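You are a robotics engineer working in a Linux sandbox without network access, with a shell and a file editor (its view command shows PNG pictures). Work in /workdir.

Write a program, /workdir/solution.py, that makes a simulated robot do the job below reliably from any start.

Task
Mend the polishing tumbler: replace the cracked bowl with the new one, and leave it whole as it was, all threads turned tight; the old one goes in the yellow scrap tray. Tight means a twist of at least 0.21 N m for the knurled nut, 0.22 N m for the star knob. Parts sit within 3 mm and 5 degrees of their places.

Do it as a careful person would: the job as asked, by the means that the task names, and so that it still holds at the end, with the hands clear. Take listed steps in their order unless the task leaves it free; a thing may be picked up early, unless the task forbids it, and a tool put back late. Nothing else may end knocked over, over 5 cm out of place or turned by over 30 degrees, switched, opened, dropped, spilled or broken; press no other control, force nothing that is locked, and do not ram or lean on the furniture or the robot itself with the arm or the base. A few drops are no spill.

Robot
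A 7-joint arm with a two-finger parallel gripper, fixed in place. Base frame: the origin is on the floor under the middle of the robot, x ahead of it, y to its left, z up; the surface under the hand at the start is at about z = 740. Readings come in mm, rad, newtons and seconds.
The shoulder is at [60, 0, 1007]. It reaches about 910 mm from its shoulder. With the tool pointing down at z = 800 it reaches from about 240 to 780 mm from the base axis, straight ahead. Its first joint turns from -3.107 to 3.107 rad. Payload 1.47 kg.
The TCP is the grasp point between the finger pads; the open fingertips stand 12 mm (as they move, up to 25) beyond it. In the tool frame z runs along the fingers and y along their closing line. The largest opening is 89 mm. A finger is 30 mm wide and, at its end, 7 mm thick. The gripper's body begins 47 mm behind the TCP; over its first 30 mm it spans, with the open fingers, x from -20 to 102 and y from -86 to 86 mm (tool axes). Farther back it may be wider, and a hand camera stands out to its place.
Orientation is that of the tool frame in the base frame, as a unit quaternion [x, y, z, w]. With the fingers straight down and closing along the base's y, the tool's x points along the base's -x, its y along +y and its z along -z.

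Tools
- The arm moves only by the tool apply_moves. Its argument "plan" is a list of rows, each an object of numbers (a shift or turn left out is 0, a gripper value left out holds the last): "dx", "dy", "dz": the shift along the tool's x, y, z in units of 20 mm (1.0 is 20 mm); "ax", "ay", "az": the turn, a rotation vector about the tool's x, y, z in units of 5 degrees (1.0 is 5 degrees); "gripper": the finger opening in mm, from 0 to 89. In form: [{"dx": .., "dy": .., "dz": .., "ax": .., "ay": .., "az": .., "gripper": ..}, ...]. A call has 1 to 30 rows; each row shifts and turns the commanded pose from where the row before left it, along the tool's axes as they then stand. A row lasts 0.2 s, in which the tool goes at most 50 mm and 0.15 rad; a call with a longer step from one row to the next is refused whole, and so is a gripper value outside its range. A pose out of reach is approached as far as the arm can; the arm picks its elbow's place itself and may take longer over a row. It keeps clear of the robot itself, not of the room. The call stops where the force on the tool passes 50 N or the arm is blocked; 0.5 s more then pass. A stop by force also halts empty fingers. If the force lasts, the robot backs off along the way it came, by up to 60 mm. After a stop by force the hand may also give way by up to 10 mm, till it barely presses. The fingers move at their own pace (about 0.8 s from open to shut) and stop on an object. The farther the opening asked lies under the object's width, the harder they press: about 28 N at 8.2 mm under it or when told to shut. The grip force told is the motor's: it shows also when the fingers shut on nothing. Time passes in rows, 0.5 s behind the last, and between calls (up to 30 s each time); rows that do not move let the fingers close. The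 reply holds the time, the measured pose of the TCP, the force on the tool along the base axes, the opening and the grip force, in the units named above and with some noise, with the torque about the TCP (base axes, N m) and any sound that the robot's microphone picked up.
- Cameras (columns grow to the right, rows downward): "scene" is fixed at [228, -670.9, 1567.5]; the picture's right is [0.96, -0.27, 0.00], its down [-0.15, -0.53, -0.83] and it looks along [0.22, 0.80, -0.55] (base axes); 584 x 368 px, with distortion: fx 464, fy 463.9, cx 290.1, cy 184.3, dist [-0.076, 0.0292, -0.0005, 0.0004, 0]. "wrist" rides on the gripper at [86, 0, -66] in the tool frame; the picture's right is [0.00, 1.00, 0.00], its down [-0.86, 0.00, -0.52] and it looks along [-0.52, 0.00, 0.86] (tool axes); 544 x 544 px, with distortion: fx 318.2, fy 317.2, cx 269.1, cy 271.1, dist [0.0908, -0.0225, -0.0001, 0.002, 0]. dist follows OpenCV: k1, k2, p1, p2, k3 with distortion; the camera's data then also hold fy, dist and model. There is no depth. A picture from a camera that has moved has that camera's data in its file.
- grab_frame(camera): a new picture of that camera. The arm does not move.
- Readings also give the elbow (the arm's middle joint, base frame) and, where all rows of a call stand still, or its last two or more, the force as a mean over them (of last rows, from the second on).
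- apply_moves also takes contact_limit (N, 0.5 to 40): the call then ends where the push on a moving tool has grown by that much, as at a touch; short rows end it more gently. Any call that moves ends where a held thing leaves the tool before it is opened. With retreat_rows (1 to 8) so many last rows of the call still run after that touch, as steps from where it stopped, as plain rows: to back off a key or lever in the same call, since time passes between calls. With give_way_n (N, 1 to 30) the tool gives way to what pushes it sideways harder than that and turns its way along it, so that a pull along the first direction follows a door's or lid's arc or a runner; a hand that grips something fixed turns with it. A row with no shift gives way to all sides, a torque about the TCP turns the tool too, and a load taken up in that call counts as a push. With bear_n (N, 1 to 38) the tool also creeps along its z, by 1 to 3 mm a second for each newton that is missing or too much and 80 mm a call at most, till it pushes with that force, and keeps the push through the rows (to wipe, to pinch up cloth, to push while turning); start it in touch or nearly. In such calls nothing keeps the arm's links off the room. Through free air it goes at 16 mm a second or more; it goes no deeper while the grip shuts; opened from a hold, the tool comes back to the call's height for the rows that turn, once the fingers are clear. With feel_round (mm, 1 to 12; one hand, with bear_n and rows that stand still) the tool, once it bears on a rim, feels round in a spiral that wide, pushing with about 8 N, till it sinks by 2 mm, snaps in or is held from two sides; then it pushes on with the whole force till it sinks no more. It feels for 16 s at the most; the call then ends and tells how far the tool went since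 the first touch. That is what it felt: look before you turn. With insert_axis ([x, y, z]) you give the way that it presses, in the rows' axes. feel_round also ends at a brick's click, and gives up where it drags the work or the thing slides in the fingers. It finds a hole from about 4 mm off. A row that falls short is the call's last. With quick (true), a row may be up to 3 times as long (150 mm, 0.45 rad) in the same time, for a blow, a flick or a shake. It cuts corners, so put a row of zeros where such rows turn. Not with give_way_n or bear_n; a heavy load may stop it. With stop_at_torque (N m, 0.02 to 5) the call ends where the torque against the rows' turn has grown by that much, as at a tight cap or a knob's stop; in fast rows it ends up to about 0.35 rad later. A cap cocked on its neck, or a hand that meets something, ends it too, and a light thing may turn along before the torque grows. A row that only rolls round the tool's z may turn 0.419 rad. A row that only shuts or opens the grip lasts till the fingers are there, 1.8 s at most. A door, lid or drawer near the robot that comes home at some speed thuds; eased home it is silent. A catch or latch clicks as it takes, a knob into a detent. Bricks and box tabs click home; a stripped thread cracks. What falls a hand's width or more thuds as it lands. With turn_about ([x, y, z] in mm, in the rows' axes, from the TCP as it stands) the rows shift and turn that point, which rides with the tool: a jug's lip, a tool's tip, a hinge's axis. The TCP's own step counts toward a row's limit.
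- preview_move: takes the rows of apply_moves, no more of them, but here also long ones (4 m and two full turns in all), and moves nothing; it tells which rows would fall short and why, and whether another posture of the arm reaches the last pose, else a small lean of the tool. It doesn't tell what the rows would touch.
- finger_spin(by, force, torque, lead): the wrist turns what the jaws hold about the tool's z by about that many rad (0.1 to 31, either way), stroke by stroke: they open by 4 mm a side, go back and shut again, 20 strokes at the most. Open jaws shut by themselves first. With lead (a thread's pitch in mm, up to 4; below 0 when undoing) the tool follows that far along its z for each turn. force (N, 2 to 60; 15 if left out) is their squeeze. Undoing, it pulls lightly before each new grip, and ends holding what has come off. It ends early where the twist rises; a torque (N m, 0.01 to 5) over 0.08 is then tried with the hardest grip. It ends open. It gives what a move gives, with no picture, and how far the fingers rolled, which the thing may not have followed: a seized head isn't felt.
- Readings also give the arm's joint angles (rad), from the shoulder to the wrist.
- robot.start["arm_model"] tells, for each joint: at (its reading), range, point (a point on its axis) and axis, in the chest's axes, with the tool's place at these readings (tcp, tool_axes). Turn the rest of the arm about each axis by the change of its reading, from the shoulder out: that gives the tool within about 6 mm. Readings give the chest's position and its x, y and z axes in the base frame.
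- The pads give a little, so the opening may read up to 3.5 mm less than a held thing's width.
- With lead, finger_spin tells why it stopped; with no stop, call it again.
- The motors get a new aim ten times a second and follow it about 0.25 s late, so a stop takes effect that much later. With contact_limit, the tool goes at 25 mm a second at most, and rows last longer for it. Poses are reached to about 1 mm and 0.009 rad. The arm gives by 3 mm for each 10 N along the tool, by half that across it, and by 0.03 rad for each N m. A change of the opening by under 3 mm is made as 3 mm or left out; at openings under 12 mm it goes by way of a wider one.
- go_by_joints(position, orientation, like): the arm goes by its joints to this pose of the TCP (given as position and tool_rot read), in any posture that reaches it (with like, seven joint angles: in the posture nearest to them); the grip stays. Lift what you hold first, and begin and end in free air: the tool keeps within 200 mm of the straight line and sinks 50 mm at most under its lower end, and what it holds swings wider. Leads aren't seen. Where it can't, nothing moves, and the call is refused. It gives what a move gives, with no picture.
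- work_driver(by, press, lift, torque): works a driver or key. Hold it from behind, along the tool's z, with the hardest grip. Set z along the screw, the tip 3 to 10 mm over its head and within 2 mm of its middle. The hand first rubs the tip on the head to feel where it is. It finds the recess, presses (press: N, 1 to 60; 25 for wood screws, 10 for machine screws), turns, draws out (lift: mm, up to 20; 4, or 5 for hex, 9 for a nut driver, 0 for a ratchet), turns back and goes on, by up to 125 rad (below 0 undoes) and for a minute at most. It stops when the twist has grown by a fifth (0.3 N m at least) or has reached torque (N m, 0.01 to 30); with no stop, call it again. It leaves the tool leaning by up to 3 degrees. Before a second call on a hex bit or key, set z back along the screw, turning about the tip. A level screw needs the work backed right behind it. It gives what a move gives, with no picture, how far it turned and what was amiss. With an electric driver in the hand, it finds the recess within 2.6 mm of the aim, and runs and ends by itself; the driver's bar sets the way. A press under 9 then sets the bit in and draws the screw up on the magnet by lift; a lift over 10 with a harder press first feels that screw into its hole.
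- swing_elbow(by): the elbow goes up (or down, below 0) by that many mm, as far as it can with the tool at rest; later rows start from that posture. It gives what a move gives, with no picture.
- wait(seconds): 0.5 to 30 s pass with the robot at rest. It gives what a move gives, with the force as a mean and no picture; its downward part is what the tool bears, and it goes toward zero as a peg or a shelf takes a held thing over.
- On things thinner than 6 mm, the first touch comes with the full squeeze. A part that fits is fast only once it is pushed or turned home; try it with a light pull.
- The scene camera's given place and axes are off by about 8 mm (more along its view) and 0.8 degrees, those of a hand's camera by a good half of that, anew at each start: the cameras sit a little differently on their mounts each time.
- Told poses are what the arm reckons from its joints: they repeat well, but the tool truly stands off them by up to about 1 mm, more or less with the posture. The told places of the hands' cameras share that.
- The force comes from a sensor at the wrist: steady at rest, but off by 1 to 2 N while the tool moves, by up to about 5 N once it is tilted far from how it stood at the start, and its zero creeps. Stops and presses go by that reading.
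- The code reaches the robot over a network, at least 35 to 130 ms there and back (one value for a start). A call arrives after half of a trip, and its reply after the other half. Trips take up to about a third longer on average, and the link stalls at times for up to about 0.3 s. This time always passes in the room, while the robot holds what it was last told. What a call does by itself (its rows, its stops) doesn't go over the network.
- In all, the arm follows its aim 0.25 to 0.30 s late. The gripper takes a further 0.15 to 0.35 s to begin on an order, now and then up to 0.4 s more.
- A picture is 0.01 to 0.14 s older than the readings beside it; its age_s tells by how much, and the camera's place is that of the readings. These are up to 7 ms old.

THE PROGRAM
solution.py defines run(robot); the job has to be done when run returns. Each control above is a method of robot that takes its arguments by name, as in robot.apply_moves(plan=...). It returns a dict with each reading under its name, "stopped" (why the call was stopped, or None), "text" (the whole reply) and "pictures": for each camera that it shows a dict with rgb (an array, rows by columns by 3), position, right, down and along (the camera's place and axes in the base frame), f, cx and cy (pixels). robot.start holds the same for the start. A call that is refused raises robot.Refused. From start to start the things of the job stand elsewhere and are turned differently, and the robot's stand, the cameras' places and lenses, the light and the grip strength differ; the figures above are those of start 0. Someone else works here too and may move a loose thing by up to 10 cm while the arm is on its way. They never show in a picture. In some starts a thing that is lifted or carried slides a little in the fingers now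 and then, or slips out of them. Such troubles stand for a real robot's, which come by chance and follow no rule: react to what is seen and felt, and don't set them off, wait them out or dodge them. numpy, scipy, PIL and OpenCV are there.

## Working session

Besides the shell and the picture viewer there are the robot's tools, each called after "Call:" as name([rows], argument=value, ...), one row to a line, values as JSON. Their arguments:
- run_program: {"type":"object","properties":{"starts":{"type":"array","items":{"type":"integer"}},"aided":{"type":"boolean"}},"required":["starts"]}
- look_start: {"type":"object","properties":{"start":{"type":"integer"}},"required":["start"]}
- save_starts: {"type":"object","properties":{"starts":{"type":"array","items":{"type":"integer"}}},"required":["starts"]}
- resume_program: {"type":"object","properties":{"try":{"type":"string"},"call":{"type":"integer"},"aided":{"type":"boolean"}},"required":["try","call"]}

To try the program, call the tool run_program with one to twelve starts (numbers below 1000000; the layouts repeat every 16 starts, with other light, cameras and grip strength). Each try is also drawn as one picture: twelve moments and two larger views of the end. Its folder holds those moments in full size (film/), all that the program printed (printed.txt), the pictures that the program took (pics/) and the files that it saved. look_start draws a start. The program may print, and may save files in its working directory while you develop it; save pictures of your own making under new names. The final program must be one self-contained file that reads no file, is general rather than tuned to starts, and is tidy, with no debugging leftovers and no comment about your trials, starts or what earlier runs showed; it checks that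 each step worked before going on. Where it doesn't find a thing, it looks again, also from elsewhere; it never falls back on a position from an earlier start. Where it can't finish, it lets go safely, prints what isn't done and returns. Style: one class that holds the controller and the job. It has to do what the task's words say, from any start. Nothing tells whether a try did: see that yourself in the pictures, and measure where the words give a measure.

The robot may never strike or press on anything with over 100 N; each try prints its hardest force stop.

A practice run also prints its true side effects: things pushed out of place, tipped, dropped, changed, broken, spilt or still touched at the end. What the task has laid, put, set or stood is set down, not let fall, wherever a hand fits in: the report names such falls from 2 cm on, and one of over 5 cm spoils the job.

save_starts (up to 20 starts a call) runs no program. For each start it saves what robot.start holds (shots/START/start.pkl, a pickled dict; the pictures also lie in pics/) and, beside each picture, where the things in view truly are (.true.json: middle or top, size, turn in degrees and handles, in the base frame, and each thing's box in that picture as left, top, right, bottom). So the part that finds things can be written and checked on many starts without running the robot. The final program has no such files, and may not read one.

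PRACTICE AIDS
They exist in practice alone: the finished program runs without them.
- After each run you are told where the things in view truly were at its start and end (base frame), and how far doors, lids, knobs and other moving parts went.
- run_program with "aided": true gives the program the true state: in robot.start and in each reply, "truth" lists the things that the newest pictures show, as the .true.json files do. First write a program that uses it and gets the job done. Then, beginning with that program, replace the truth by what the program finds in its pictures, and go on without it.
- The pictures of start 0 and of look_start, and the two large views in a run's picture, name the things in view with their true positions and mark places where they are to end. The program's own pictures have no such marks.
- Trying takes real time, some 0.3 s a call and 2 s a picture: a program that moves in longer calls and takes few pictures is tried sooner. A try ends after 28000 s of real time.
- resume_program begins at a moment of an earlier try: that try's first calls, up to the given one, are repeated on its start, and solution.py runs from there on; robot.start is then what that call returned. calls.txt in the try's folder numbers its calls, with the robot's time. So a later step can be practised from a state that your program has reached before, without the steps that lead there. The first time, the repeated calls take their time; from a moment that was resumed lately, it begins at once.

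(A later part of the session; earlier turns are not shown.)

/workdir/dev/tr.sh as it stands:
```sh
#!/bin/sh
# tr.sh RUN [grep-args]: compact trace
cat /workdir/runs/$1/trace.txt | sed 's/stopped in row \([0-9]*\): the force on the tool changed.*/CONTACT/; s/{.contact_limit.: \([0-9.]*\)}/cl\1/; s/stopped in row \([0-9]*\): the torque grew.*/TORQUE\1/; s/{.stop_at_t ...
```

```bash
cd /workdir; sed -n 420,800p dev/core.py
```

```text
        seen = self.ring_mean(np.isfinite(colours[..., 0]), *span)
        face = self.ring_mean(self.matches(colours, part.tint, part.shade), *span) / np.maximum(seen, 0.5)
        circles = [part.bore] if part.key == 'knob' else [part.rim] if part.big else [part.rim, part.bore]
        if part.bowl:
            circles.append((part.rim[0] - part.width, part.height))
        rings = np.mean([self.ring_score(self.plane(view, grid, foot[2] + rise), radius / step)
                         for radius, rise in circles], 0)
        score = np.where(self.possible(view, part, grid, foot, reach) & (face > 0.5), rings * face, 0)
        best = np.unravel_index(score.argmax(), score.shape)
        if score[best] < (0.2 if part.big else 0.3):
            return None
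        return SimpleNamespace(foot=self.refine(view, np.append(grid[best], foot[2]), circles), score=score[best])

    def patch(self, view, part, foot, reach):
        """Looks for a patch of a part's colour and size; a long one is the part on its side, with a heading."""
        grid = self.grid(foot, reach + 2 * part.rim[0], max(0.7 * self.pixel_size(view, foot), reach / 400))
        mask = self.matches(self.plane(view, grid, foot[2] + part.height), part.tint, part.shade)
        labels, count = ndimage.label(ndimage.binary_opening(ndimage.binary_closing(mask, iterations=2), iterations=2))
        finds = []
        for label in range(1, count + 1):
            points = grid[labels == label]
            middle, (spread, ways) = points.mean(0), np.linalg.eigh(np.cov(points.T))
            short, long = np.sqrt(14 * spread)
            error = abs(long / (2 * part.rim[0]) - 1)
            if error < 0.25 and short > 0.7 * part.height and self.possible(view, part, middle, foot, reach):
                heading = np.arctan2(ways[1, 0], ways[0, 0]) if short < 0.78 * long else None
                finds.append(SimpleNamespace(foot=np.append(middle, foot[2]), score=0.85 - error, heading=heading))
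        return max(finds, key=lambda find: find.score, default=None)

    def spot_best(self, views, part, foot, reach, any_lie=False):
        """The foot of a part, from the view that shows it best, or None."""
        finders = (self.spot, self.patch) if any_lie and not part.big else (self.spot,)
        finds = list(filter(None, (finder(view, part, foot, reach) for finder, view in product(finders, views))))
        return max(finds, key=lambda find: find.score).foot if finds else None

    def boxes(self, view, kind, grid):
        """Rectangles of a colour on a grid, each with how far its size is from the right one."""
        step = grid[1, 0, 0] - grid[0, 0, 0]
        mask = self.matches(self.plane(view, grid, kind['z']), kind['tint'], kind['shade'])
        passes = int(round(6 / step))
        labels, count = ndimage.label(ndimage.binary_opening(
            ndimage.binary_closing(mask, iterations=passes), iterations=passes))
        for label in range(1, count + 1):
            corners = cv2.boxPoints(cv2.minAreaRect(grid[labels == label].astype(np.float32))).astype(float)
            short, long = sorted((corners[1] - corners[0], corners[2] - corners[1]), key=np.linalg.norm)
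            error = np.abs(np.linalg.norm([long, short], axis=1) + step - kind['size']).sum()
            if error < 25:
                yield SimpleNamespace(centre=corners.mean(0), along=long / np.linalg.norm(long),
                                      size=kind['size'], error=error)

    def find_box(self, views, kind):
        """The tray or the rest, as the view from most nearly above shows it, or None."""
        finds = [(box.error + 0.1 * np.linalg.norm(box.centre - view.place[:2]), box, view)
                 for view in views for box in self.boxes(view, kind, self.cells)]
        if not finds:
            return None
        _, box, view = min(finds, key=lambda find: find[0])
        return next(self.boxes(view, kind, self.grid(box.centre, 160, 1.0)), box)

    # ----------------------------------------------------------------------- map

    def disc(self, centre, radius):
        return np.linalg.norm(self.cells - centre[:2], axis=2) < radius

    def box(self, box, margin=0.0):
        local = (self.cells - box.centre) @ np.array([box.along, [-box.along[1], box.along[0]]]).T
        return (np.abs(local) < np.array(box.size) / 2 + margin).all(2)

    def hidden_by(self, view, centre, radius, top):
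        """The bench cells that an upright cylinder hides from a view."""
        place = self.camera(view)[0]
        sight = (place[:2] - self.cells) * (top - BENCH) / (place[2] - BENCH)
        share = np.clip(np.sum((centre[:2] - self.cells) * sight, 2) / (np.sum(sight * sight, 2) + 1e-9), 0, 1)
        return np.linalg.norm(self.cells + share[..., None] * sight - centre[:2], axis=2) < radius

    def map_bench(self, views):
        """Marks where the bench is bare (or bears a known thing), and the air in front of it."""
        standing = [(self.axis, 78, STUD_TOP - 45), (self.axis, BOSS, STUD_TOP + 5)] + [
            (part.at, part.rim[0], part.at[2] + part.height)
            for part in self.parts.values() if not part.on_stud and not part.fallen]
        known = np.any([self.disc(centre, radius + 10) for centre, radius, _ in standing]
                       + [self.box(box, 10) for box in (self.tray, self.rest) if box], 0)
        beside = (self.distances(known) < 20) & ~known
        votes = np.zeros(known.shape)
        for view in views:
            colours = self.plane(view, self.cells, BENCH)
            pixels = self.project(view, np.dstack([self.cells, np.full(known.shape, BENCH)])) / len(view.rgb)
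            past_fingers = pixels[..., 1] < np.where(np.abs(pixels[..., 0] - 0.5) < 0.16, 0.85, 0.57)
            seen = ndimage.binary_erosion(np.isfinite(colours[..., 0]), iterations=6) & past_fingers & ~known
            for centre, radius, top in standing:
                seen &= ~self.hidden_by(view, centre, radius + 8, top)
            level, red, blue = self.tones(ndimage.gaussian_filter(colours, (0.7, 0.7, 0)))
            even = (np.hypot(*np.gradient(level)) < 0.03) & (-0.5 < level) & (level < 0.3)
            plain = seen & (np.hypot(red, blue) < 0.06) & (even | beside & (-0.6 < level) & (level < 0))
            labels = ndimage.label(ndimage.binary_opening(plain))[0]
            touching = np.bincount(labels[beside], minlength=labels.max() + 1) > 15
            votes += np.where(touching[labels] & (labels > 0), 1, -1) * seen
        self.votes = np.where(self.votes == 0, votes, self.votes)
        bare = ndimage.binary_closing((self.votes > 0) | known, iterations=2)
        self.bare = bare if self.bare is None else self.bare | bare
        sector = np.round(np.degrees(self.bearing(self.cells)) * 2).astype(int) + 360
        distance = np.linalg.norm(self.cells - SHOULDER[:2], axis=2)
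        nearest = np.full(721, np.inf)
        np.minimum.at(nearest, sector[self.bare], distance[self.bare])
        self.outside = ~self.bare & (distance < ndimage.maximum_filter1d(nearest, 3)[sector])

    def heights(self, but, floor):
        """Heights of all that rises over a floor, but for one part; strange things count as slopes."""
        strange = ~self.bare & ~self.outside
        top = np.where(strange, LEVELS[0] + 1.8 * CELL * ndimage.distance_transform_edt(strange), BENCH)
        tray = self.box(self.tray) & ~(self.box(self.tray, -9) & (floor == TRAY_FLOOR))
        things = [(tray, LEVELS[0]), (self.disc(self.axis, 81), LEVELS[3]),
                  (self.disc(self.axis, BOSS if self.parts['lid'].on_stud else 10), LEVELS[4])]
        if self.rest and floor < REST_TOP:
            things.append((self.box(self.rest), LEVELS[0]))
        for part in self.parts.values():
            place = part.booked if part.on_stud else part.at
            if place is not None and part is not but:
                radius = BOSS if part.key == 'lid' and floor > TRAY_FLOOR else part.rim[0] + 1
                things.append((self.disc(place, radius), LEVELS[1 if part.bowl else 0]))
        for mask, level in things:
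            top[mask] = np.maximum(top[mask], level)
        return np.where(top > floor, top, BENCH)

    def distances(self, mask):
        return CELL * cv2.distanceTransform((~mask).astype(np.uint8), cv2.DIST_L2, cv2.DIST_MASK_PRECISE)

    def clearances(self, but, floor):
        """For each level, the distance from what rises to it (below 0 inside it)."""
        top = self.heights(but, floor)
        return [self.distances(top >= level) - self.distances(top < level) for level in LEVELS]

    def read(self, field, points):
        index = np.clip(np.rint((points[..., :2] - SHOULDER[:2]) / CELL).astype(int) + MAP_HALF, 0, 2 * MAP_HALF)
        return field[index[..., 0], index[..., 1]]

    def hand_room(self, fields, point, roll, tilt, opening):
        """Least distance of hand, camera and forearm from things, for each TCP position."""
        half = opening / 2
        shape = np.array([(x, side * y, z) for side in (-1, 1) for x, y, z in (
            (-15, half + 7, 24), (15, half + 7, 24), (0, half + 7, 24), (-15, half, 24), (15, half, 24),
            (-18, half + 28, -12), (18, half + 28, -12), (-25, half + 45, -47), (25, half + 45, -47), (0, half + 52, -47),
            (60, 30, -47), (105, 25, -47), (-40, 45, -80), (-58, 20, -75), (-58, 20, -130))])
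        hand = point[:, None] + shape @ self.attitude(point, roll, tilt).transpose(0, 2, 1)
        wrist = self.wrist(point, roll, tilt)
        flange = point - WRIST_BACK * self.attitude(point, roll, tilt)[..., 2]
        arm = np.stack([(point + flange) / 2, flange, wrist]
                       + [wrist + share * (SHOULDER + 150 * UP - wrist) for share in (0.1, 0.2)], 1)

        def room(points):
            beside = np.array([self.read(field, points) for field in fields])
            above = points[..., 2] - LEVELS[:, None, None]
            apart = np.hypot(np.maximum(beside, 0), np.maximum(above, 0))
            return np.where(apart > 0, apart, np.maximum(beside, above)).min((0, 2))
        from_base = np.linalg.norm(flange[:, :2] - SHOULDER[:2], axis=1) - 230
        return np.min([room(hand), room(arm) - 50, from_base], 0)

    def choose(self, part, feet, grasps, rolls=np.linspace(-2.1, 2.1, 29), merit=0.0, sweep=(), least=1.0):
        """The place, among some, and the hand's stance that leave the most room for a part there."""
        feet, best, rise = np.atleast_2d(feet), None, 170 if part.key == 'lid' else 20
        fields = self.clearances(part, feet[0, 2])
        for (offset, tilt), roll in product(grasps, rolls):
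            point = self.tcp_for(feet, offset, roll)
            stances = [(point, lean) for lean in (tilt, *sweep)]
            if tilt and part is self.held and not part.big:
                stances.append((feet + part.hold * UP, 0.0))
            reach = np.min([self.spare_reach(at + up * UP, roll, lean) for at, lean in stances for up in (0, rise)], 0)
            room = np.min([self.hand_room(fields, at, roll, lean, self.opening(part)) for at, lean in stances], 0)
            score = np.where((reach > 0) & (room > least), merit + np.minimum(room, 20) + 2 * np.minimum(room, 9)
                             + 0.3 * np.minimum(reach, 10) - 45 * tilt - abs(roll), -np.inf)
            k = score.argmax()
            if np.isfinite(score[k]) and (best is None or score[k] > best.score):
                best = SimpleNamespace(score=score[k], foot=feet[k].copy(), point=point[k], room=room[k],
                                       roll=roll, tilt=tilt, offset=offset)
        return best

    def choose_berth(self, part, grasps, sweep=()):
        """Where to lay a part aside: a washer on the rest if it can be, else far from the bench's edge."""
        if self.rest and part.height < 10 and not part.fallen:
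            taken = self.heights(part, REST_TOP) > BENCH
            feet = np.array([[*(self.rest.centre + slot * self.rest.along), REST_TOP] for slot in REST_SLOTS])
            feet = feet[self.read(self.distances(taken), feet) > part.rim[0] + 6]
            berth = len(feet) and self.choose(part, feet, grasps)
            if berth:
                return berth
        taken, inland = self.heights(part, BENCH) > BENCH, self.distances(self.outside)
        room = np.minimum(self.distances(taken) - part.rim[0], inland - min(part.rim[0] + 15, 45))
        away = np.linalg.norm(self.cells - self.axis, axis=2)
        merit = 1.5 * np.minimum(room, 22) + 0.2 * np.minimum(inland, 90 if part.big else 170) - 0.06 * away
        usable = (room > 3) & (np.linalg.norm(self.cells - SHOULDER[:2], axis=2) < 790)
        sparse = np.s_[::2, ::2] if part.key == 'lid' else np.s_[::4, ::4]
        places, merit = self.cells[sparse][usable[sparse]], merit[sparse][usable[sparse]]
        feet = np.column_stack([places, np.full(len(places), BENCH)])
        rolls = np.linspace(-1.5, 1.5, 11) if sweep else np.linspace(-2.1, 2.1, 15)
        berth = len(feet) and self.choose(part, feet, grasps, rolls, merit, sweep)
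        if not berth:
            raise RuntimeError(f'there is no room for the {part.name}')
        return berth

    # -------------------------------------------------------------------- survey

    def overview(self, bearings):
        views = []
        if not self.held:
            self.grip(89)
        for angle in np.radians(bearings):
            self.travel(np.append(SHOULDER[:2] + 490 * self.yaw(angle)[:2, 0], BENCH + 490), 0.0, 0.45)
            views.append(self.look())
        return views

    def look_round(self, place):
        return self.overview(np.degrees(self.bearing(place)) + np.array([22, 0, -22]))

    def look_down(self, place):
        """The view from straight above a place, with the hand empty."""
        point = np.append(place[:2] - 63 * self.yaw(self.bearing(place))[:2, 0], CRUISE + 20)
        self.travel(self.within_reach(point, 0.0, 0.3), 0.0, 0.3)
        self.grip(89)
        return self.look()

    def survey(self):
        """Finds tumbler, tray, rest and new bowl, calibrates the camera and maps the bench."""
        lid, new = self.parts['lid'], self.parts['new']
        self.send(self.rows_up(np.clip(BENCH + 400 - self.point[2], 0, 150)), contact_limit=15)
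        self.anchor(np.append(SHOULDER[:2] + 490 * self.yaw(np.radians(64))[:2, 0], BENCH + 490),
                    0.0, 0.45, like=[1.0, 0.1, 0.0, 1.2, 0.0, 1.6, 0.0])
        views = []
        for bearings in ((64, 38, 12), (-15, -45), (50, 85)):
            views += self.overview(bearings)
            upper = np.concatenate([view.log[:len(view.log) // 2:4, ::4].reshape(-1, 3) for view in views])
            grey = upper[np.ptp(upper, axis=1) < 0.2]
            self.bench_colour = np.median(grey[grey.mean(1) > np.percentile(grey.mean(1), 50)], axis=0)
            self.tray = self.find_box(views, TRAY)
            if not self.tray:
                continue
            border = self.box(self.tray, 45) & ~self.box(self.tray, 25)
            near = np.concatenate([self.plane(view, self.cells, BENCH)[border] for view in views])
            shade = near.mean(1)
            self.bench_colour = np.median(near[np.abs(shade - np.nanpercentile(shade, 75)) < 0.3], axis=0)
            tumbler = self.spot_best(views, lid, np.append(self.tray.centre, lid.seat), 500)
            new.at = self.spot_best(views, new, np.append(self.tray.centre, BENCH), 700)
            if tumbler is not None and new.at is not None:
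                break
        else:
            raise RuntimeError('the tumbler, the new bowl and the tray were not all found')
        self.axis = tumbler[:2]
        self.calibrate()
        self.tray, self.rest = self.find_box(views, TRAY) or self.tray, self.find_box(views, REST)
        closer = self.spot_best(views, new, new.at, 40)
        new.at = new.at if closer is None else closer
        self.map_bench(views)

    def calibrate(self):
        """Fits the camera's mount and the stud's axis to the lid's rim, seen from all round."""
        lid, knob = self.parts['lid'], self.parts['knob']
        radius, height = lid.rim[0], lid.seat + lid.rim[1]
        views, rims = [], []
        for inward, rise, roll in ((70, 60, 0.0), (0, 9, -2.2), (0, 9, -0.75), (0, 9, 0.75), (40, -5, 1.5), (0, 9, 2.2)):
            place = self.axis - inward * self.yaw(self.bearing(self.axis))[:2, 0]
            self.travel(np.append(place, CRUISE + rise), roll)
            view = self.look()
            centre, score = max((self.circle(view, np.append(self.axis, height + error), radius, 35)
                                 for error in range(-16, 17, 4)), key=lambda found: found[1])
            if score > 0.45:
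                views.append(view)
                rims.append(self.outline(view, centre, radius, 2.5, 90))
        if len(views) < 5:
            raise LookupError('the tumbler is not where it was')

        def misfit(x):
            mount = np.append(x[:3], x[3:6] / 100)
            return np.concatenate([x[:6] * np.repeat([0.01, 0.05], 3)] + [
                np.linalg.norm(self.meet(view, rays, height, mount) - x[6:], axis=1) - radius
                for view, rays in zip(views, rims)])
        fit = least_squares(misfit, np.append(np.zeros(6), self.axis), loss='soft_l1', f_scale=0.5)
        fit = least_squares(misfit, fit.x, loss='cauchy', f_scale=0.2)
        if np.median(np.abs(fit.fun)) > 0.4:
            raise LookupError('the views of the tumbler disagree')
        self.mount, self.axis = np.append(fit.x[:3], fit.x[3:6] / 100), fit.x[6:]
        error = self.touch_top(knob, np.append(self.axis, knob.seat))
        self.datum += error
        self.point = self.point - error * UP

    def touch_top(self, part, foot):
        """Feels how far the top of a small part, beside its collar, stands over its proper height."""
        top = foot[2] + part.height + self.fingertip(21)
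        clear = top + max(20, 2 * part.rim[0] + 6 - part.height)
        self.move(self.rows_to([*foot[:2], clear], self.stance()[0], 0.0) + [dict(gripper=21.0)])
        touched = self.feel(top - 12)
        error = self.point[2] - top + 0.3
        self.move(self.rows_up(clear + 5 - self.point[2]))
        if not touched:
            raise LookupError(f'the {part.name} was not felt')
        return error

    # ------------------------------------------------------------------ handling

    @staticmethod
    def opening(part):
        return part.width + (27 if part.bowl else 18 if part.key == 'lid' else 12)

    @staticmethod
    def grasps(part, tilts):
        """The ways to hold a part: its foot from the TCP, along the hand's level axes, and the tilt.

        A leaning finger keeps its lower corner off the floor, and takes a low part near that corner.
        """
        ways = []
        for tilt, aside in product(tilts, (RIM_GRIP, -RIM_GRIP) if part.bowl else (0.0,)):
            dip = 0.0 if part.on_stud and not part.big else FINGER_HALF * np.sin(tilt)
            back = max(dip - part.height / 4, 0) / max(np.tan(tilt), 0.01)
            ways.append((np.array([PAD * np.sin(tilt) - back, aside, PAD * (1 - np.cos(tilt)) - dip - part.hold]), tilt))
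        return ways

    def present_grasp(self):
        return [(self.held.offset, self.stance()[1])]

    def hand_to_bench(self):
        """The measured TCP and the hand's level axes."""
        point, frame = self.pose()
        return point, self.yaw(np.arctan2(frame[0, 1], -frame[1, 1]))

    def follow_stud(self, view):
        """Keeps the axis up to date from the stud's tip."""
        tip, score = self.circle(view, np.append(self.axis, STUD_TOP), 2.0, 2.5)
        if score > 0.5 and not self.parts['knob'].on_stud:
            self.axis = tip[:2]

    def find_tumbler(self, view):
        """Checks by the rim of lid, bowl or plate that the tumbler stands where it did."""
        top = next((part for part in map(self.parts.get, ('lid', 'old', 'new')) if part.on_stud), None)
        if top:
            foot = self.spot_best([view], top, np.append(self.axis, top.seat), 120)
        else:
            foot, score = self.circle(view, np.append(self.axis, self.parts['new'].seat), PLATE_RADIUS, 120)
            foot = foot if score > 0.45 else None
        if foot is None:
            return False
        if np.linalg.norm(foot[:2] - self.axis) < 3:
            return True
        self.axis = foot[:2]
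        return False

    def bowl_was_moved(self, view):
        """Keeps the place of the waiting new bowl up to date, and tells whether it has changed."""
        new = self.parts['new']
        found = None if new.on_stud or new is self.held else self.spot(view, new, new.at, 130)
        moved = found is not None and np.linalg.norm(found.foot - new.at) > 10
        if moved:
            new.at = found.foot
        return moved

    def over_stud(self, roll, z=CRUISE):
        """Brings the hand over the stud, and gives the view from there."""
        for attempt in range(4):
            self.travel(np.append(self.axis, z if attempt != 1 else z + 80), roll)
            view = self.look()
            if self.find_tumbler(view) and attempt != 1:
                self.follow_stud(view)
                return view
        raise RuntimeError('the tumbler was lost from sight')

    def carry(self, point, roll, tilt):
        """Takes the held part to a point; a small one goes no higher than it takes to clear things."""
        if self.held.big:
            return self.travel(point, roll, tilt)
        start, goal = np.array([*self.point[:2], *self.stance()]), np.array([*point[:2], roll, tilt])
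        way = np.linspace(start, goal, int(max(np.hypot(*(goal - start)[:2]) / 22, abs(goal - start)[2] / 0.22)) + 2)
        fields, levels = self.clearances(self.held, BENCH), np.arange(CRUISE, BENCH + HOVER + 25, -5)
        lowest = []
        for x, y, *stance in way:
            column = self.within_reach([(x, y, z) for z in levels], *stance)
            room = self.hand_room(fields, column, *stance, self.held.width)
            lowest.append(levels[max(np.cumprod(room > 18).sum() - 1, 0)])
        lowest = ndimage.maximum_filter1d(lowest, 3)
        lowest = np.minimum(np.maximum.accumulate(lowest), np.maximum.accumulate(lowest[::-1])[::-1])
        rows = []
        for (x, y, *stance), z in zip(way, lowest):
            rows += self.rows_to([x, y, z], *stance)
        return self.move(rows + self.rows_to(point, roll, tilt))
```

```bash
cd /workdir; sed -n 800,1180p dev/core.py
```

```text
    def close_on(self, part, offset):
        self.grip(part.shut)
        if not self.holds(part):
            self.grip(self.opening(part))
            raise LookupError(f'the {part.name} was missed')
        self.held, part.offset = part, offset

    def let_go(self, part):
        self.held = None
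        self.send([dict(gripper=part.width + 1), dict(gripper=float(self.opening(part)))])

    def slide(self, z, slack, spare=0.0):
        """Slides the held part along the stud to within slack of a height, easing it past the threads.

        A stop that stays after three tries may lie farther off by spare.
        """
        way, line = np.sign(z - self.point[2]), self.point
        for attempt in range(9):
            if not self.feel(z, 5.0) or way * (z - self.point[2]) < slack + spare * (attempt > 2):
                return True
            ease = self.give_way()
            if np.linalg.norm(ease) > 0.25:
                line = place = self.point + 0.7 * ease / np.linalg.norm(ease)
            else:
                place = line + (0.8 + 0.1 * attempt) * self.yaw(2.4 * attempt)[:, 0]
            self.move(self.rows_up(-2 * way) + self.rows(np.append(place[:2], self.point[2])))
        return False

    def unscrew(self, part):
        """Turns the held nut or knob, stroke by stroke, till a light pull finds it free."""
        self.held = None
        rows = self.rows_roll(-0.4, 0.1) + self.rows_roll(0.4 - 2 * ROLL_LIMIT)
        for _ in range(16):
            self.move(rows + self.rows_up(4.2) + [{}])
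            if not self.holds(part):
                raise LookupError(f'the {part.name} was missed')
            back = self.point + self.give_way() + (STROKE_RISE - 4.2) * UP
            if self.force()[2] > -2.0:
                self.held = part
                if not self.feel(self.point[2] + 7, 5.0):
                    return
                self.held = None
            rows = (self.rows(back) + [dict(gripper=self.opening(part))] + self.rows_roll(2 * ROLL_LIMIT)
                    + [dict(gripper=0.0)] + self.rows_roll(-2 * ROLL_LIMIT))
        raise RuntimeError(f'the {part.name} does not come off')

    def take_off(self, part):
        """Takes the topmost part off the stud; the hand leans where the stud would meet its palm."""
        self.grip(self.opening(part))
        part.at = np.append(self.axis, BENCH)
        roll = np.pi / 2 if part.bowl else ROLL_LIMIT if part.thread else 0.0
        depth = STUD_TOP - part.seat - part.hold + PAD
        tilt = 0.0 if part.bowl or depth < PALM_BACK + PAD else np.arccos((PALM_BACK + PAD) / depth)
        if part.key == 'lid':
            tilt = self.choose_berth(part, self.grasps(part, LID_TILTS)).tilt
        offset = self.grasps(part, [tilt])[0][0]
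        self.over_stud(roll)
        point = self.tcp_for(np.append(self.axis, part.seat), offset, roll)
        self.settle([*point[:2], CRUISE - 8], roll, tilt)
        if self.feel(point[2], 4.0) and self.point[2] > point[2] + 1.5:
            raise LookupError(f'the hand was stopped on its way to the {part.name}')
        self.close_on(part, offset)
        self.move(self.rows(self.point + self.give_way()))
        if part.thread:
            self.unscrew(part)
        if not self.slide(STUD_TOP - offset[2] + 8, 4):
            raise RuntimeError(f'the {part.name} is stuck on the stud')
        part.on_stud, part.booked = False, None

    def search(self, part):
        """Finds a lost part: on the stud, on the lid, near its last place or anywhere on the bench."""
        lid, last = self.parts['lid'], np.append(part.at[:2], BENCH)
        self.grip(self.opening(part))
        view = self.look_down(self.axis)
        self.find_tumbler(view)
        part.on_stud = bool(self.spot(view, part, np.append(self.axis, part.seat), 5))
        if part.on_stud:
            return
        on_lid = np.append(self.axis, lid.seat + lid.face[2])
        foot = self.spot_best([view], part, on_lid, 65, any_lie=True) if lid.on_stud else None
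        if foot is None:
            foot = self.spot_best([self.look_down(last)], part, last, 150, any_lie=True)
        if foot is None:
            foot = self.spot_best(self.look_round(self.axis), part, last, 600, any_lie=True)
        if foot is None:
            raise LookupError(f'the {part.name} cannot be found')
        floors = [(self.box(box), z) for box, z in ((self.tray, TRAY_FLOOR), (self.rest, REST_TOP)) if box]
        if not lid.on_stud and not part.big:
            floors.append((self.disc(lid.at, lid.rim[0]), BENCH + lid.face[2]))
        foot[2] = max([foot[2]] + [z for mask, z in floors if self.read(mask, foot)])
        view = self.look_down(foot)
        found = self.spot(view, part, foot, 25)
        patch = None if part.big else self.patch(view, part, foot, 25)
        if patch and (part.thread or not found):
            found = patch
        if not found:
            part.decoys.append(foot)
            raise LookupError(f'what looked like the {part.name} is something else')
        part.at, part.heading, part.fallen = found.foot, getattr(found, 'heading', None), not part.big
        self.map_bench([view])

    def hover_over(self, part):
        """Brings the open hand over a loose part, where it is seen again; gives the grasp."""
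        tilts = PICK_TILTS if part.big or part.fallen else (0.0,)
        rolls = np.linspace(-2.1, 2.1, 29)
        if part.heading is not None:
            rolls = self.bearing(part.at) - part.heading + np.pi * np.arange(-2, 3)
        rolls = rolls[np.abs(rolls) < ROLL_LIMIT]
        rolls = [roll for roll in rolls if all(abs(roll - other) > 0.4 for other in part.tried)] or rolls
        self.grip(self.opening(part))
        for _ in range(3):
            grasp = self.choose(part, part.at, self.grasps(part, tilts), rolls, least=-18)
            if not grasp:
                raise RuntimeError(f'the {part.name} is out of reach')
            hover = grasp.point + HOVER * UP
            if grasp.room > 8:
                self.travel(hover, grasp.roll, grasp.tilt)
            else:
                self.travel([*hover[:2], max(hover[2], CRUISE)], grasp.roll, grasp.tilt)
                self.approach(part, grasp, hover)
            if part.heading is not None:
                return grasp
            found = self.spot(self.look(), part, part.at, 30)
            if not found:
                break
            moved, part.at = np.linalg.norm(found.foot - part.at), found.foot
            if moved < 6:
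                return grasp
        raise LookupError(f'the {part.name} is not where it was')

    def approach(self, part, grasp, point, short=0.0):
        """Goes gently toward a loose part; a touch may leave the hand that much short of the point."""
        if self.send(self.rows_to(point, grasp.roll, grasp.tilt), contact_limit=4.0) and self.point[2] > point[2] + short:
            part.tried.append(grasp.roll)
            self.feel(self.point[2] + 30, 8.0)
            raise LookupError(f'the hand was stopped on its way to the {part.name}')

    def pick_up(self, part):
        """Takes a part that lies loose."""
        grasp = self.hover_over(part)
        point = self.tcp_for(part.at, grasp.offset, grasp.roll)
        self.settle(point + (HOVER - 2) * UP, grasp.roll, grasp.tilt)
        self.approach(part, grasp, point, 13 if part.fallen else 2)
        self.close_on(part, grasp.offset)
        part.tried.clear()
        self.move(self.rows_up(15))

    def weigh_up(self, part, view):
        """Measures how the part lies in the fingers; one that has slid down seems nearer to the camera."""
        point, axes = self.hand_to_bench()
        foot = point + axes @ part.offset
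        if part.big:
            bore, score = self.circle(view, foot + part.bore[1] * UP, part.bore[0], 10)
            found = bore - part.bore[1] * UP if score > 0.4 else None
        else:
            found = self.spot_best([view], part, foot, 10)
        if found is not None:
            sight = found + part.bore[1] * UP - self.camera(view)[0]
            slid = sight * ((foot - found)[:2] @ sight[:2]) / (sight[:2] @ sight[:2] + 15 ** 2)
            part.offset = axes.T @ (found + slid * (part.big or slid[2] < -3) - point)

    def set_down(self, part, berth):
        """Lowers the held part till it stands, and lets go."""
        self.carry(berth.point + HOVER * UP, berth.roll, berth.tilt)
        view = self.look()
        if self.bowl_was_moved(view) and not self.choose(part, berth.foot, self.present_grasp(), [berth.roll]):
            return False
        if not part.fallen:
            self.weigh_up(part, view)
        point = self.tcp_for(berth.foot, part.offset, berth.roll)
        self.move(self.rows_to(point + (HOVER - 10) * UP, berth.roll, berth.tilt))
        rows = self.rows_to(point + 15 * UP, berth.roll, berth.tilt)
        early = self.send(rows, contact_limit=4.0)
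        self.check_hold()
        if early or not self.feel(point[2] - 10):
            self.move(self.rows_up(30))
            return False
        part.at = berth.foot
        self.let_go(part)
        self.move(self.rows_to(self.point + 45 * UP, berth.roll, berth.tilt))
        return True

    def lay_aside(self, part, sweep=()):
        """Sets the held part on a free place, with room for the hand to lean by the sweep's tilts."""
        for _ in range(4):
            berth = self.choose_berth(part, self.present_grasp(), sweep)
            if self.set_down(part, berth):
                return berth
            self.bare &= ~self.disc(berth.foot, part.rim[0])
            if berth.foot[2] > BENCH:
                self.bare &= ~self.box(self.rest)
                self.rest = None
        raise RuntimeError(f'the {part.name} could not be laid aside')

    def scrap(self, part):
        """Sets the part in the middle of the tray, and looks whether it stands there."""
        for _ in range(3):
            berth = self.choose(part, np.append(self.tray.centre, TRAY_FLOOR), self.present_grasp())
            if berth and self.set_down(part, berth):
                break
            self.tray = self.find_box(self.look_round(self.tray.centre), TRAY) or self.tray
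        else:
            raise RuntimeError(f'the {part.name} could not be put in the tray')
        views = self.overview([np.degrees(self.bearing(self.tray.centre))])
        self.tray = self.find_box(views, TRAY) or self.tray
        foot = self.spot_best(views, part, part.at, 120)
        part.at = part.at if foot is None else foot
        if np.linalg.norm(part.at[:2] - self.tray.centre) > 20:
            raise LookupError(f'the {part.name} is not in the middle of the tray')

    def topple(self, part, roll, middle):
        """Gives a loose part, whose middle is that high, a quarter turn about the fingers' closing line."""
        first, last = TOPPLE_TILTS
        aside = (middle - 2) / np.sin(first) - FINGER_HALF
        offsets = [np.array([aside * np.cos(tilt) + PAD * np.sin(tilt), 0,
                             -PAD * np.cos(tilt) - FINGER_HALF * abs(np.sin(tilt)) - 2]) for tilt in TOPPLE_TILTS]
        take, leave = (self.tcp_for(part.at, offset, roll) for offset in offsets)
        self.grip(self.opening(part))
        self.move(self.rows_to(take + 40 * UP, roll, first))
        self.settle(take + 30 * UP, roll, first)
        self.feel(take[2])
        self.close_on(part, offsets[0])
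        self.move(self.rows_up(20) + self.rows_to(leave + 18 * UP, roll, last) + self.rows_up(-9) + [{}])
        self.feel(leave[2] - 6, 3.5)
        self.let_go(part)
        self.move(self.rows_up(45))

    def set_upright(self, part):
        """Sets the held part on a free place and turns it over till it lies flat, and any collar down."""
        flat = not part.thread and part.heading is None
        roll = self.lay_aside(part, () if flat else TOPPLE_TILTS).roll
        for _ in range(5):
            excess = 0.0 if flat else self.touch_top(part, part.at)
            if abs(excess) < 2:
                part.fallen, part.heading = False, None
                return
            self.topple(part, roll, part.rim[0] if excess > 0 else (part.height + excess) / 2)
            patch = self.patch(self.look_down(part.at), part, part.at, 10)
            if not patch:
                break
            part.at = patch.foot
            self.grip(self.opening(part))
            self.travel(part.at + (part.hold + HOVER) * UP, roll)
        raise LookupError(f'the {part.name} does not lie upright')

    def hangs_on_stud(self):
        """Whether the held part meets the stud when it is pushed sideways."""
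        start = self.point
        self.move(self.rows_up(3) + self.rows(self.point + 3 * self.frame[:, 1]) + [{}])
        push = -self.force() @ self.frame[:, 1]
        self.move(self.rows(start + 3 * UP) + self.rows(start))
        return push > 1.0

    def thread_on(self, part):
        """Threads the held part on the stud and lowers it to its seat or thread; tells whether it went."""
        roll, tilt = -ROLL_LIMIT if part.thread else 0.0, self.stance()[1]
        if part.bowl:
            roll = np.sign(part.offset[1]) * (np.pi / 2 if tilt < 0.2 else 0.9)
        hover = np.append(self.axis, STUD_TOP + (12 if part.big else 40))
        self.carry(self.tcp_for(hover, part.offset, roll), roll, tilt)
        view = self.look()
        if not part.big:
            if not self.find_tumbler(view):
                return False
            self.follow_stud(view)
        self.weigh_up(part, view)
        above = self.tcp_for(np.append(self.axis, STUD_TOP + 8), part.offset, roll)
        self.settle(above, roll, tilt)
        seated = part.seat + part.thread - part.offset[2]
        lowest = seated - 4 if part.bowl else max(seated - 4, STUD_TOP - PALM_BACK)
        slack = max(seated + 3 - lowest, 1.5)
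        if self.slide(lowest, slack, 7):
            if self.point[2] < lowest + slack and not part.big or self.hangs_on_stud():
                return True
        if not self.slide(above[2], 4):
            raise RuntimeError(f'the {part.name} is stuck on the stud')
        return False

    def put_on(self, part):
        if part.fallen:
            self.set_upright(part)
            self.pick_up(part)
        if not any(self.thread_on(part) for _ in range(3)):
            self.lay_aside(part)
            raise LookupError(f'the {part.name} did not go on the stud')
        part.on_stud = True
        self.let_go(part)
        if not part.thread:
            self.move(self.rows_up(max(CRUISE - self.point[2], 0)))
            return
        self.screw_tight(part)
        self.move(self.rows_up(15))
        if self.touch_top(part, np.append(self.axis, part.seat)) > 2.0:
            raise LookupError(f'the {part.name} jammed before it was down')

    def screw_tight(self, part):
        """Turns the nut or knob down, stroke by stroke, till it takes the whole torque."""
        point = np.append(self.axis, part.seat + part.thread + part.hold)
        for _ in range(18):
            self.move([dict(gripper=self.opening(part))] + self.rows_roll(-ROLL_LIMIT - self.stance()[0])
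                      + self.rows_to(point, -ROLL_LIMIT, 0.0) + [dict(gripper=0.0)] + self.rows_up(-1.0))
            if not self.send(self.rows_roll(2 * ROLL_LIMIT), stop_at_torque=0.1):
                point = point + self.give_way()
                point[2] = max(point[2] - STROKE_RISE, part.seat + part.hold)
                continue
            self.reading = self.robot.finger_spin(by=1.5, force=25.0, torque=TIGHT, lead=PITCH)
            self.take_aim()
            if 'torque' in (self.reading['stopped'] or ''):
                return
        part.fallen = True
        raise LookupError(f'the {part.name} does not tighten')

    # ----------------------------------------------------------------------- job

    def transfer(self, part, deliver):
        """Fetches a part and delivers it, anew if it is missed or lost on the way."""
        for attempt in range(7):
            try:
                if attempt or part.fallen:
                    self.search(part)
                if part.on_stud:
                    self.take_off(part)
                else:
                    self.pick_up(part)
                deliver(part)
                return
            except LookupError as trouble:
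                print(f'{trouble}; looking for it again')
        raise RuntimeError(f'the {part.name} could not be moved')

    def get_ready(self):
        for _ in range(3):
            try:
                self.survey()
                break
            except LookupError as trouble:
                print(f'{trouble}; looking again')
        else:
            raise RuntimeError('the tumbler could not be located')
        lid, self.parts['old'].booked = self.parts['lid'], self.tray.centre
        lid.booked = self.choose_berth(lid, self.grasps(lid, LID_TILTS)).foot

    def give_up(self):
        """Lays aside what is held, or else lowers it till it stands, and clears the hand."""
        self.take_aim()
        point, axes = self.hand_to_bench()
        if self.held:
            foot = point + axes @ self.held.offset
            if foot[2] > STUD_TOP or np.linalg.norm(foot[:2] - self.axis) > 15:
                with suppress(LookupError, RuntimeError, self.robot.Refused):
                    self.lay_aside(self.held)
        with suppress(self.robot.Refused):
            self.take_aim()
            if self.held:
                self.held = None
                self.feel(BENCH + 20)
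            self.grip(min(self.reading['finger_gap'] + 14, 89))
            self.feel(max(self.point[2], CRUISE + 50), 8.0)

    def mend(self):
        stack = [self.parts[key] for key in STACK]
        steps = ([(f'take off the {part.name}', part, self.lay_aside) for part in stack]
                 + [('scrap the cracked bowl', self.parts['old'], self.scrap)]
                 + [(f'fit the {part.name}', part, self.put_on) for part in [self.parts['new']] + stack[::-1]])
        try:
            self.get_ready()
            while steps:
                self.transfer(*steps[0][1:])
                steps.pop(0)
            self.move(self.rows_to(self.point + 60 * UP, *self.stance()))
            print('The tumbler is mended.')
        except (LookupError, RuntimeError, self.robot.Refused) as trouble:
            print(f'Stopped: {trouble}. Not done: ' + ', '.join(step[0] for step in steps) + '.')
            self.give_up()


def run(robot):
    TumblerMender(robot).mend()
```

```bash
cd /workdir; cat dev/harness.py dev/x_chaos.py; cat runs/025_start55/printed.txt | head -40
```

```text
# ======================= development harness =======================
import pickle, traceback, time
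class Spy:
    def __init__(s, robot, log):
        s._r, s._log, s.start, s.Refused, s.calls, s.truth = robot, log, robot.start, robot.Refused, [], {}
        s._see(robot.start)
    def _see(s, r):
        for t in r.get('truth') or []: s.truth[t['name']] = t
    def __getattr__(s, name):
        def call(**kw):
            try: r = getattr(s._r, name)(**kw)
            except s.Refused as e:
                s._log(f'REFUSED {name} {e}'); s.calls.append((name, kw, str(e))); raise
            slim = dict(r)
            if r.get('pictures'): slim['pictures'] = {c: {k: v for k, v in p.items() if k != 'rgb'} for c, p in r['pictures'].items()}
            s.calls.append((name, kw, slim)); s._see(r)
            if name == 'grab_frame': s._log(f'  #{len(s.calls)} pic')
            else:
                skip = ('time_s','position','tool_rot','ft_','finger_gap','grip_force','joint angles','elbow','chest','joints allow','mean force','stops so far','stopped')
                extra = ' | '.join(x for x in r['text'].split('\n') if not x.startswith(skip))
                opt = {k: v for k, v in kw.items() if k not in ('plan', 'position', 'orientation', 'like')}
                s._log(f"  #{len(s.calls)} {name[:5]}{len(kw.get('plan', ''))} {opt or ''} t{r['time_s']} p{r['position']} F{r['ft_force']} Tz{r['ft_torque'][2]} g{r['finger_gap']} j7 {r['joint angles'][6]} {(r['stopped'] or '')[:60]} {extra[:200]}")
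            return r
        return call
def fmt(x):
    if isinstance(x, np.ndarray): return str(np.round(x, 2).tolist()) if x.size < 10 else 'arr'
    if isinstance(x, SimpleNamespace):
        return x.key if hasattr(x, 'key') else 'view' if hasattr(x, 'lens') else '{' + ' '.join(f'{k}={fmt(v)}' for k, v in vars(x).items()) + '}'
    if isinstance(x, (list, tuple)): return '(' + ','.join(map(fmt, x[:4])) + ')'
    if isinstance(x, (float, np.floating)): return f'{x:.2f}'
    return getattr(x, '__name__', None) or str(x)
def traced(robot, lines):
    spy = Spy(robot, lines.append)
    m = TumblerMender(spy)
    def wrap(name):
        f = getattr(m, name)
        def g(*a, **k):
            if name in ('transfer',): lines.append(f'== {name} {fmt(a)}')
            try: r = f(*a, **k)
            except Exception as e:
                if name in ('take_off', 'pick_up', 'put_on', 'lay_aside', 'scrap', 'survey'): lines.append(f'!! {name}: {e!r}')
                raise
            note = ''
            if name == 'weigh_up': note = 'offset ' + fmt(a[0].offset)
            if name in ('follow_stud', 'calibrate'): note = f'axis {fmt(m.axis)}' + (f' mount {fmt(m.mount*[1,1,1,100,100,100])} datum {m.datum:.2f}' if name == 'calibrate' else '')
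            if name == 'feel': note = 'err ' + fmt(m.pose()[0] - m.point)
            if name not in ('take_off', 'pick_up', 'put_on', 'lay_aside', 'scrap', 'survey', 'transfer'):
                lines.append(f' {name} {fmt(a[1:] if name in ("spot", "circle", "find_box") and False else a)[:70]} -> {fmt(r)} {note}')
            return r
        g.__name__ = name
        setattr(m, name, g)
    for name in ('transfer', 'take_off', 'pick_up', 'put_on', 'lay_aside', 'scrap', 'survey', 'spot', 'weigh_up', 'follow_stud', 'calibrate', 'choose', 'find_box', 'feel') + EXTRA_TRACE:
        if hasattr(m, name): wrap(name)
    return spy, m
EXTRA_TRACE = ('slide', 'touch_top', 'hangs_on_stud', 'search', 'patch', 'topple', 'set_upright', 'bowl_was_moved')
def job(m): m.mend()
def run(robot):
    lines = []
    spy, m = traced(robot, lines)
    try: job(m)
    except Exception:
        lines.append(traceback.format_exc()); print(traceback.format_exc()[-500:])
    open('trace.txt', 'w').write('\n'.join(lines))
    start = {k: v for k, v in robot.start.items() if k != 'pictures'}
    pickle.dump(dict(start=start, calls=spy.calls), open('calls.pkl', 'wb'))
    print('t', m.reading['time_s'], 'calls', len(spy.calls))

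def job(m):
    """practice only: opens the fingers at random points of carries"""
    import os,re
    spy=m.robot
    names=dict(knob='star knob',fibre='red fibre washer',nut='knurled nut',steel='thick steel washer',cushion='rubber cushion',lid='tumbler lid',old='cracked bowl',new='new bowl')
    m.get_ready()
    rng=np.random.default_rng(int(m.axis[0]*1000+m.axis[1]*10))
    back=rng.random()<0.5
    plan=set()
    for k in m.parts:
        if rng.random()<(0.3 if m.parts[k].big else 0.6): plan.add(k)
    phase=[False]; send0=m.send; transfer0=m.transfer; search0=m.search
    def transfer(part,deliver):
        phase[0]=deliver.__name__=='put_on'
        if phase[0] and not back and part.key!='new': raise RuntimeError('enough')
        return transfer0(part,deliver)
    def send(rows,**limits):
        p=m.held
        if p and not limits and len(rows)>=8 and p.key in plan and (phase[0]==back or p.bowl):
            plan.discard(p.key); k=int(rng.integers(0,len(rows)-2))
            rows=[dict(r) for r in rows[:k+3]]; rows[k]['gripper']=float(m.opening(p))
            for first in range(0,len(rows),30): m.reading=spy.apply_moves(plan=rows[first:first+30])
            m.take_aim()
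            print(f'DROP {p.key} #{len(spy.calls)} d{np.linalg.norm(m.point[:2]-m.axis):.0f} z{m.point[2]:.0f}')
            return 'dropped'
        return send0(rows,**limits)
    m.send=send; m.transfer=transfer
    m.get_ready=lambda:None
    m.mend()
the lid slipped from the fingers; looking for it again
the rubber cushion slipped from the fingers; looking for it again
the rubber cushion did not go on the stud; looking for it again
the rubber cushion slipped from the fingers; looking for it again
the steel washer slipped from the fingers; looking for it again
DROP nut #363 d161 z871
the knurled nut slipped from the fingers; looking for it again
The tumbler is mended.
t 1026.5 calls 498
```

```bash
cd /workdir; dev/tr.sh 025_start55 200 > /tmp/t.txt; grep -n '!!\|==' /tmp/t.txt; for n in $(grep -n '!!' /tmp/t.txt | cut -d: -f1 | head -9); do echo ---; sed -n "$((n-6)),$((n))p" /tmp/t.txt; done | cut -c1-190 | head -90
```

```text
41:== transfer (knob,lay_aside)
80:== transfer (fibre,lay_aside)
108:== transfer (lid,lay_aside)
122:!! take_off: LookupError('the lid slipped from the fingers')
157:== transfer (nut,lay_aside)
197:== transfer (steel,lay_aside)
225:== transfer (cushion,lay_aside)
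253:== transfer (old,scrap)
285:== transfer (new,put_on)
309:== transfer (cushion,put_on)
329:!! put_on: LookupError('the rubber cushion slipped from the fingers')
372:!! put_on: LookupError('the rubber cushion did not go on the stud')
423:!! put_on: LookupError('the rubber cushion slipped from the fingers')
485:== transfer (steel,put_on)
497:!! put_on: LookupError('the steel washer slipped from the fingers')
560:== transfer (nut,put_on)
572:!! put_on: LookupError('the knurled nut slipped from the fingers')
663:== transfer (lid,put_on)
687:== transfer (fibre,put_on)
711:== transfer (knob,put_on)
---
  #71 go_by0  t151.9 p[417.8,420.9,988.6] F[-0.1,0.2,-0.2] Tz0.01 g60.4 j7 -0.033  
  #72 apply2 cl4.0 t154.9 p[418.0,421.3,927.9] F[-0.1,0.1,-0.2] Tz0.0 g60.4 j7 -0.037  
 feel (927.00,4.00) -> False err [-0.14,-0.13,-0.06]
  #73 apply1  t156.7 p[417.9,421.2,927.7] F[0.0,0.1,0.0] Tz0.0 g42.0 j7 -0.037  
  #74 apply1  t157.7 p[417.9,421.2,927.7] F[-0.1,0.1,0.0] Tz0.01 g42.0 j7 -0.037  
  #75 apply2 cl5.0 t159.8 p[417.9,421.2,966.8] F[-0.1,0.2,-0.1] Tz-0.01 g28.8 j7 -0.033 stopped in row 2: the held thing left the tool; the commande 
!! take_off: LookupError('the lid slipped from the fingers')
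---
 follow_stud (view) -> None axis [418.08,421.55]
 spot (view,cushion,[419.1,421.9,986.24],10) -> {foot=[419.68,422.33,986.24] score=0.58} 
 weigh_up (cushion,view) -> None offset [0.7,-0.16,-26.5]
  #201 apply1  t436.0 p[417.5,420.7,981.8] F[-0.2,0.3,-0.5] Tz0.0 g33.6 j7 0.049  
  #202 go_by0  t436.9 p[417.6,420.9,981.1] F[-0.2,0.3,-0.6] Tz-0.01 g33.6 j7 0.049  
  #203 apply2 cl5.0 t438.1 p[417.5,421.0,962.9] F[-0.1,0.4,-0.4] Tz-0.01 g29.6 j7 0.052 stopped in row 1: the held thing left the tool; the commande 
!! put_on: LookupError('the rubber cushion slipped from the fingers')
---
  #225 apply1  t470.0 p[338.6,265.8,849.7] F[-0.2,0.3,-0.4] Tz0.0 g34.8 j7 2.388  
  #226 apply2 cl4.0 t472.8 p[338.8,266.5,794.3] F[-0.4,0.4,-0.3] Tz0.0 g34.8 j7 2.489  
  #227 apply1 cl3.0 t474.4 p[338.9,266.4,779.4] F[-0.6,0.8,0.7] Tz0.0 g34.8 j7 2.519 CONTACT
 feel (768.67) -> True err [0.23,0.16,0.0]
  #228 apply2  t476.0 p[338.8,266.3,779.4] F[-0.3,0.4,-0.2] Tz0.0 g47.2 j7 2.519  
  #229 apply2  t477.1 p[338.3,266.5,824.9] F[-0.3,0.4,-0.3] Tz-0.01 g47.2 j7 2.431  
!! put_on: LookupError('the rubber cushion did not go on the stud')
---
  #259 apply1  t527.8 p[438.1,592.8,845.4] F[-0.3,0.3,-0.3] Tz-0.01 g47.2 j7 -0.979  
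  #260 go_by0  t528.6 p[438.0,592.9,845.3] F[-0.3,0.2,-0.4] Tz0.0 g47.2 j7 -0.981  
  #261 apply2 cl4.0 t532.4 p[437.9,593.0,767.5] F[-0.2,0.3,-0.4] Tz0.0 g47.2 j7 -0.956  
  #262 apply1  t533.8 p[437.7,592.8,767.8] F[0.0,0.5,-0.2] Tz-0.01 g33.6 j7 -0.956  
  #263 apply1  t534.7 p[438.0,592.5,781.6] F[-0.3,0.2,-1.1] Tz-0.01 g33.6 j7 -0.96  
  #264 apply19  t538.2 p[425.2,480.9,959.6] F[-0.2,0.2,-0.5] Tz-0.01 g28.8 j7 -0.204 stopped in row 13: the held thing left the tool; the command heard: thud
!! put_on: LookupError('the rubber cushion slipped from the fingers')
---
  #308 apply1  t603.4 p[341.0,163.2,857.5] F[-0.2,0.1,-0.5] Tz-0.01 g40.8 j7 -1.04  
  #309 go_by0  t604.3 p[341.0,163.2,857.6] F[-0.1,0.1,-0.5] Tz-0.01 g40.8 j7 -1.04  
  #310 apply2 cl4.0 t608.0 p[340.5,163.7,779.7] F[0.0,0.4,-0.6] Tz0.0 g40.8 j7 -0.948  
  #311 apply1  t609.5 p[340.3,163.7,779.7] F[-0.1,0.4,-0.5] Tz-0.01 g28.0 j7 -0.948  
  #312 apply1  t610.3 p[340.6,164.1,794.8] F[-0.1,0.3,-0.8] Tz-0.01 g28.0 j7 -0.977  
  #313 apply18  t612.4 p[369.7,258.0,876.9] F[-0.1,0.2,-0.7] Tz-0.01 g0.0 j7 -0.628 stopped in row 7: the held thing left the tool; the commande heard: thud
!! put_on: LookupError('the steel washer slipped from the fingers')
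---
  #358 apply1  t686.6 p[485.1,570.2,845.4] F[0.2,0.0,-1.0] Tz-0.01 g40.8 j7 -1.234  
  #359 go_by0  t687.6 p[484.9,570.3,846.0] F[0.0,0.7,-0.6] Tz0.0 g40.8 j7 -1.234  
  #360 apply2 cl4.0 t691.3 p[485.0,570.6,767.9] F[-0.1,0.6,-0.4] Tz0.0 g40.8 j7 -1.267  
  #361 apply1  t693.4 p[485.2,570.7,768.2] F[-0.3,0.1,1.3] Tz0.0 g27.6 j7 -1.267  
  #362 apply1  t694.3 p[485.6,569.9,782.2] F[-0.1,0.5,-0.8] Tz-0.01 g27.6 j7 -1.267  
  #363 apply3  t695.8 p[484.5,568.1,872.2] F[-0.2,0.4,-0.3] Tz-0.02 g38.8 j7 -1.236  
!! put_on: LookupError('the knurled nut slipped from the fingers')
```

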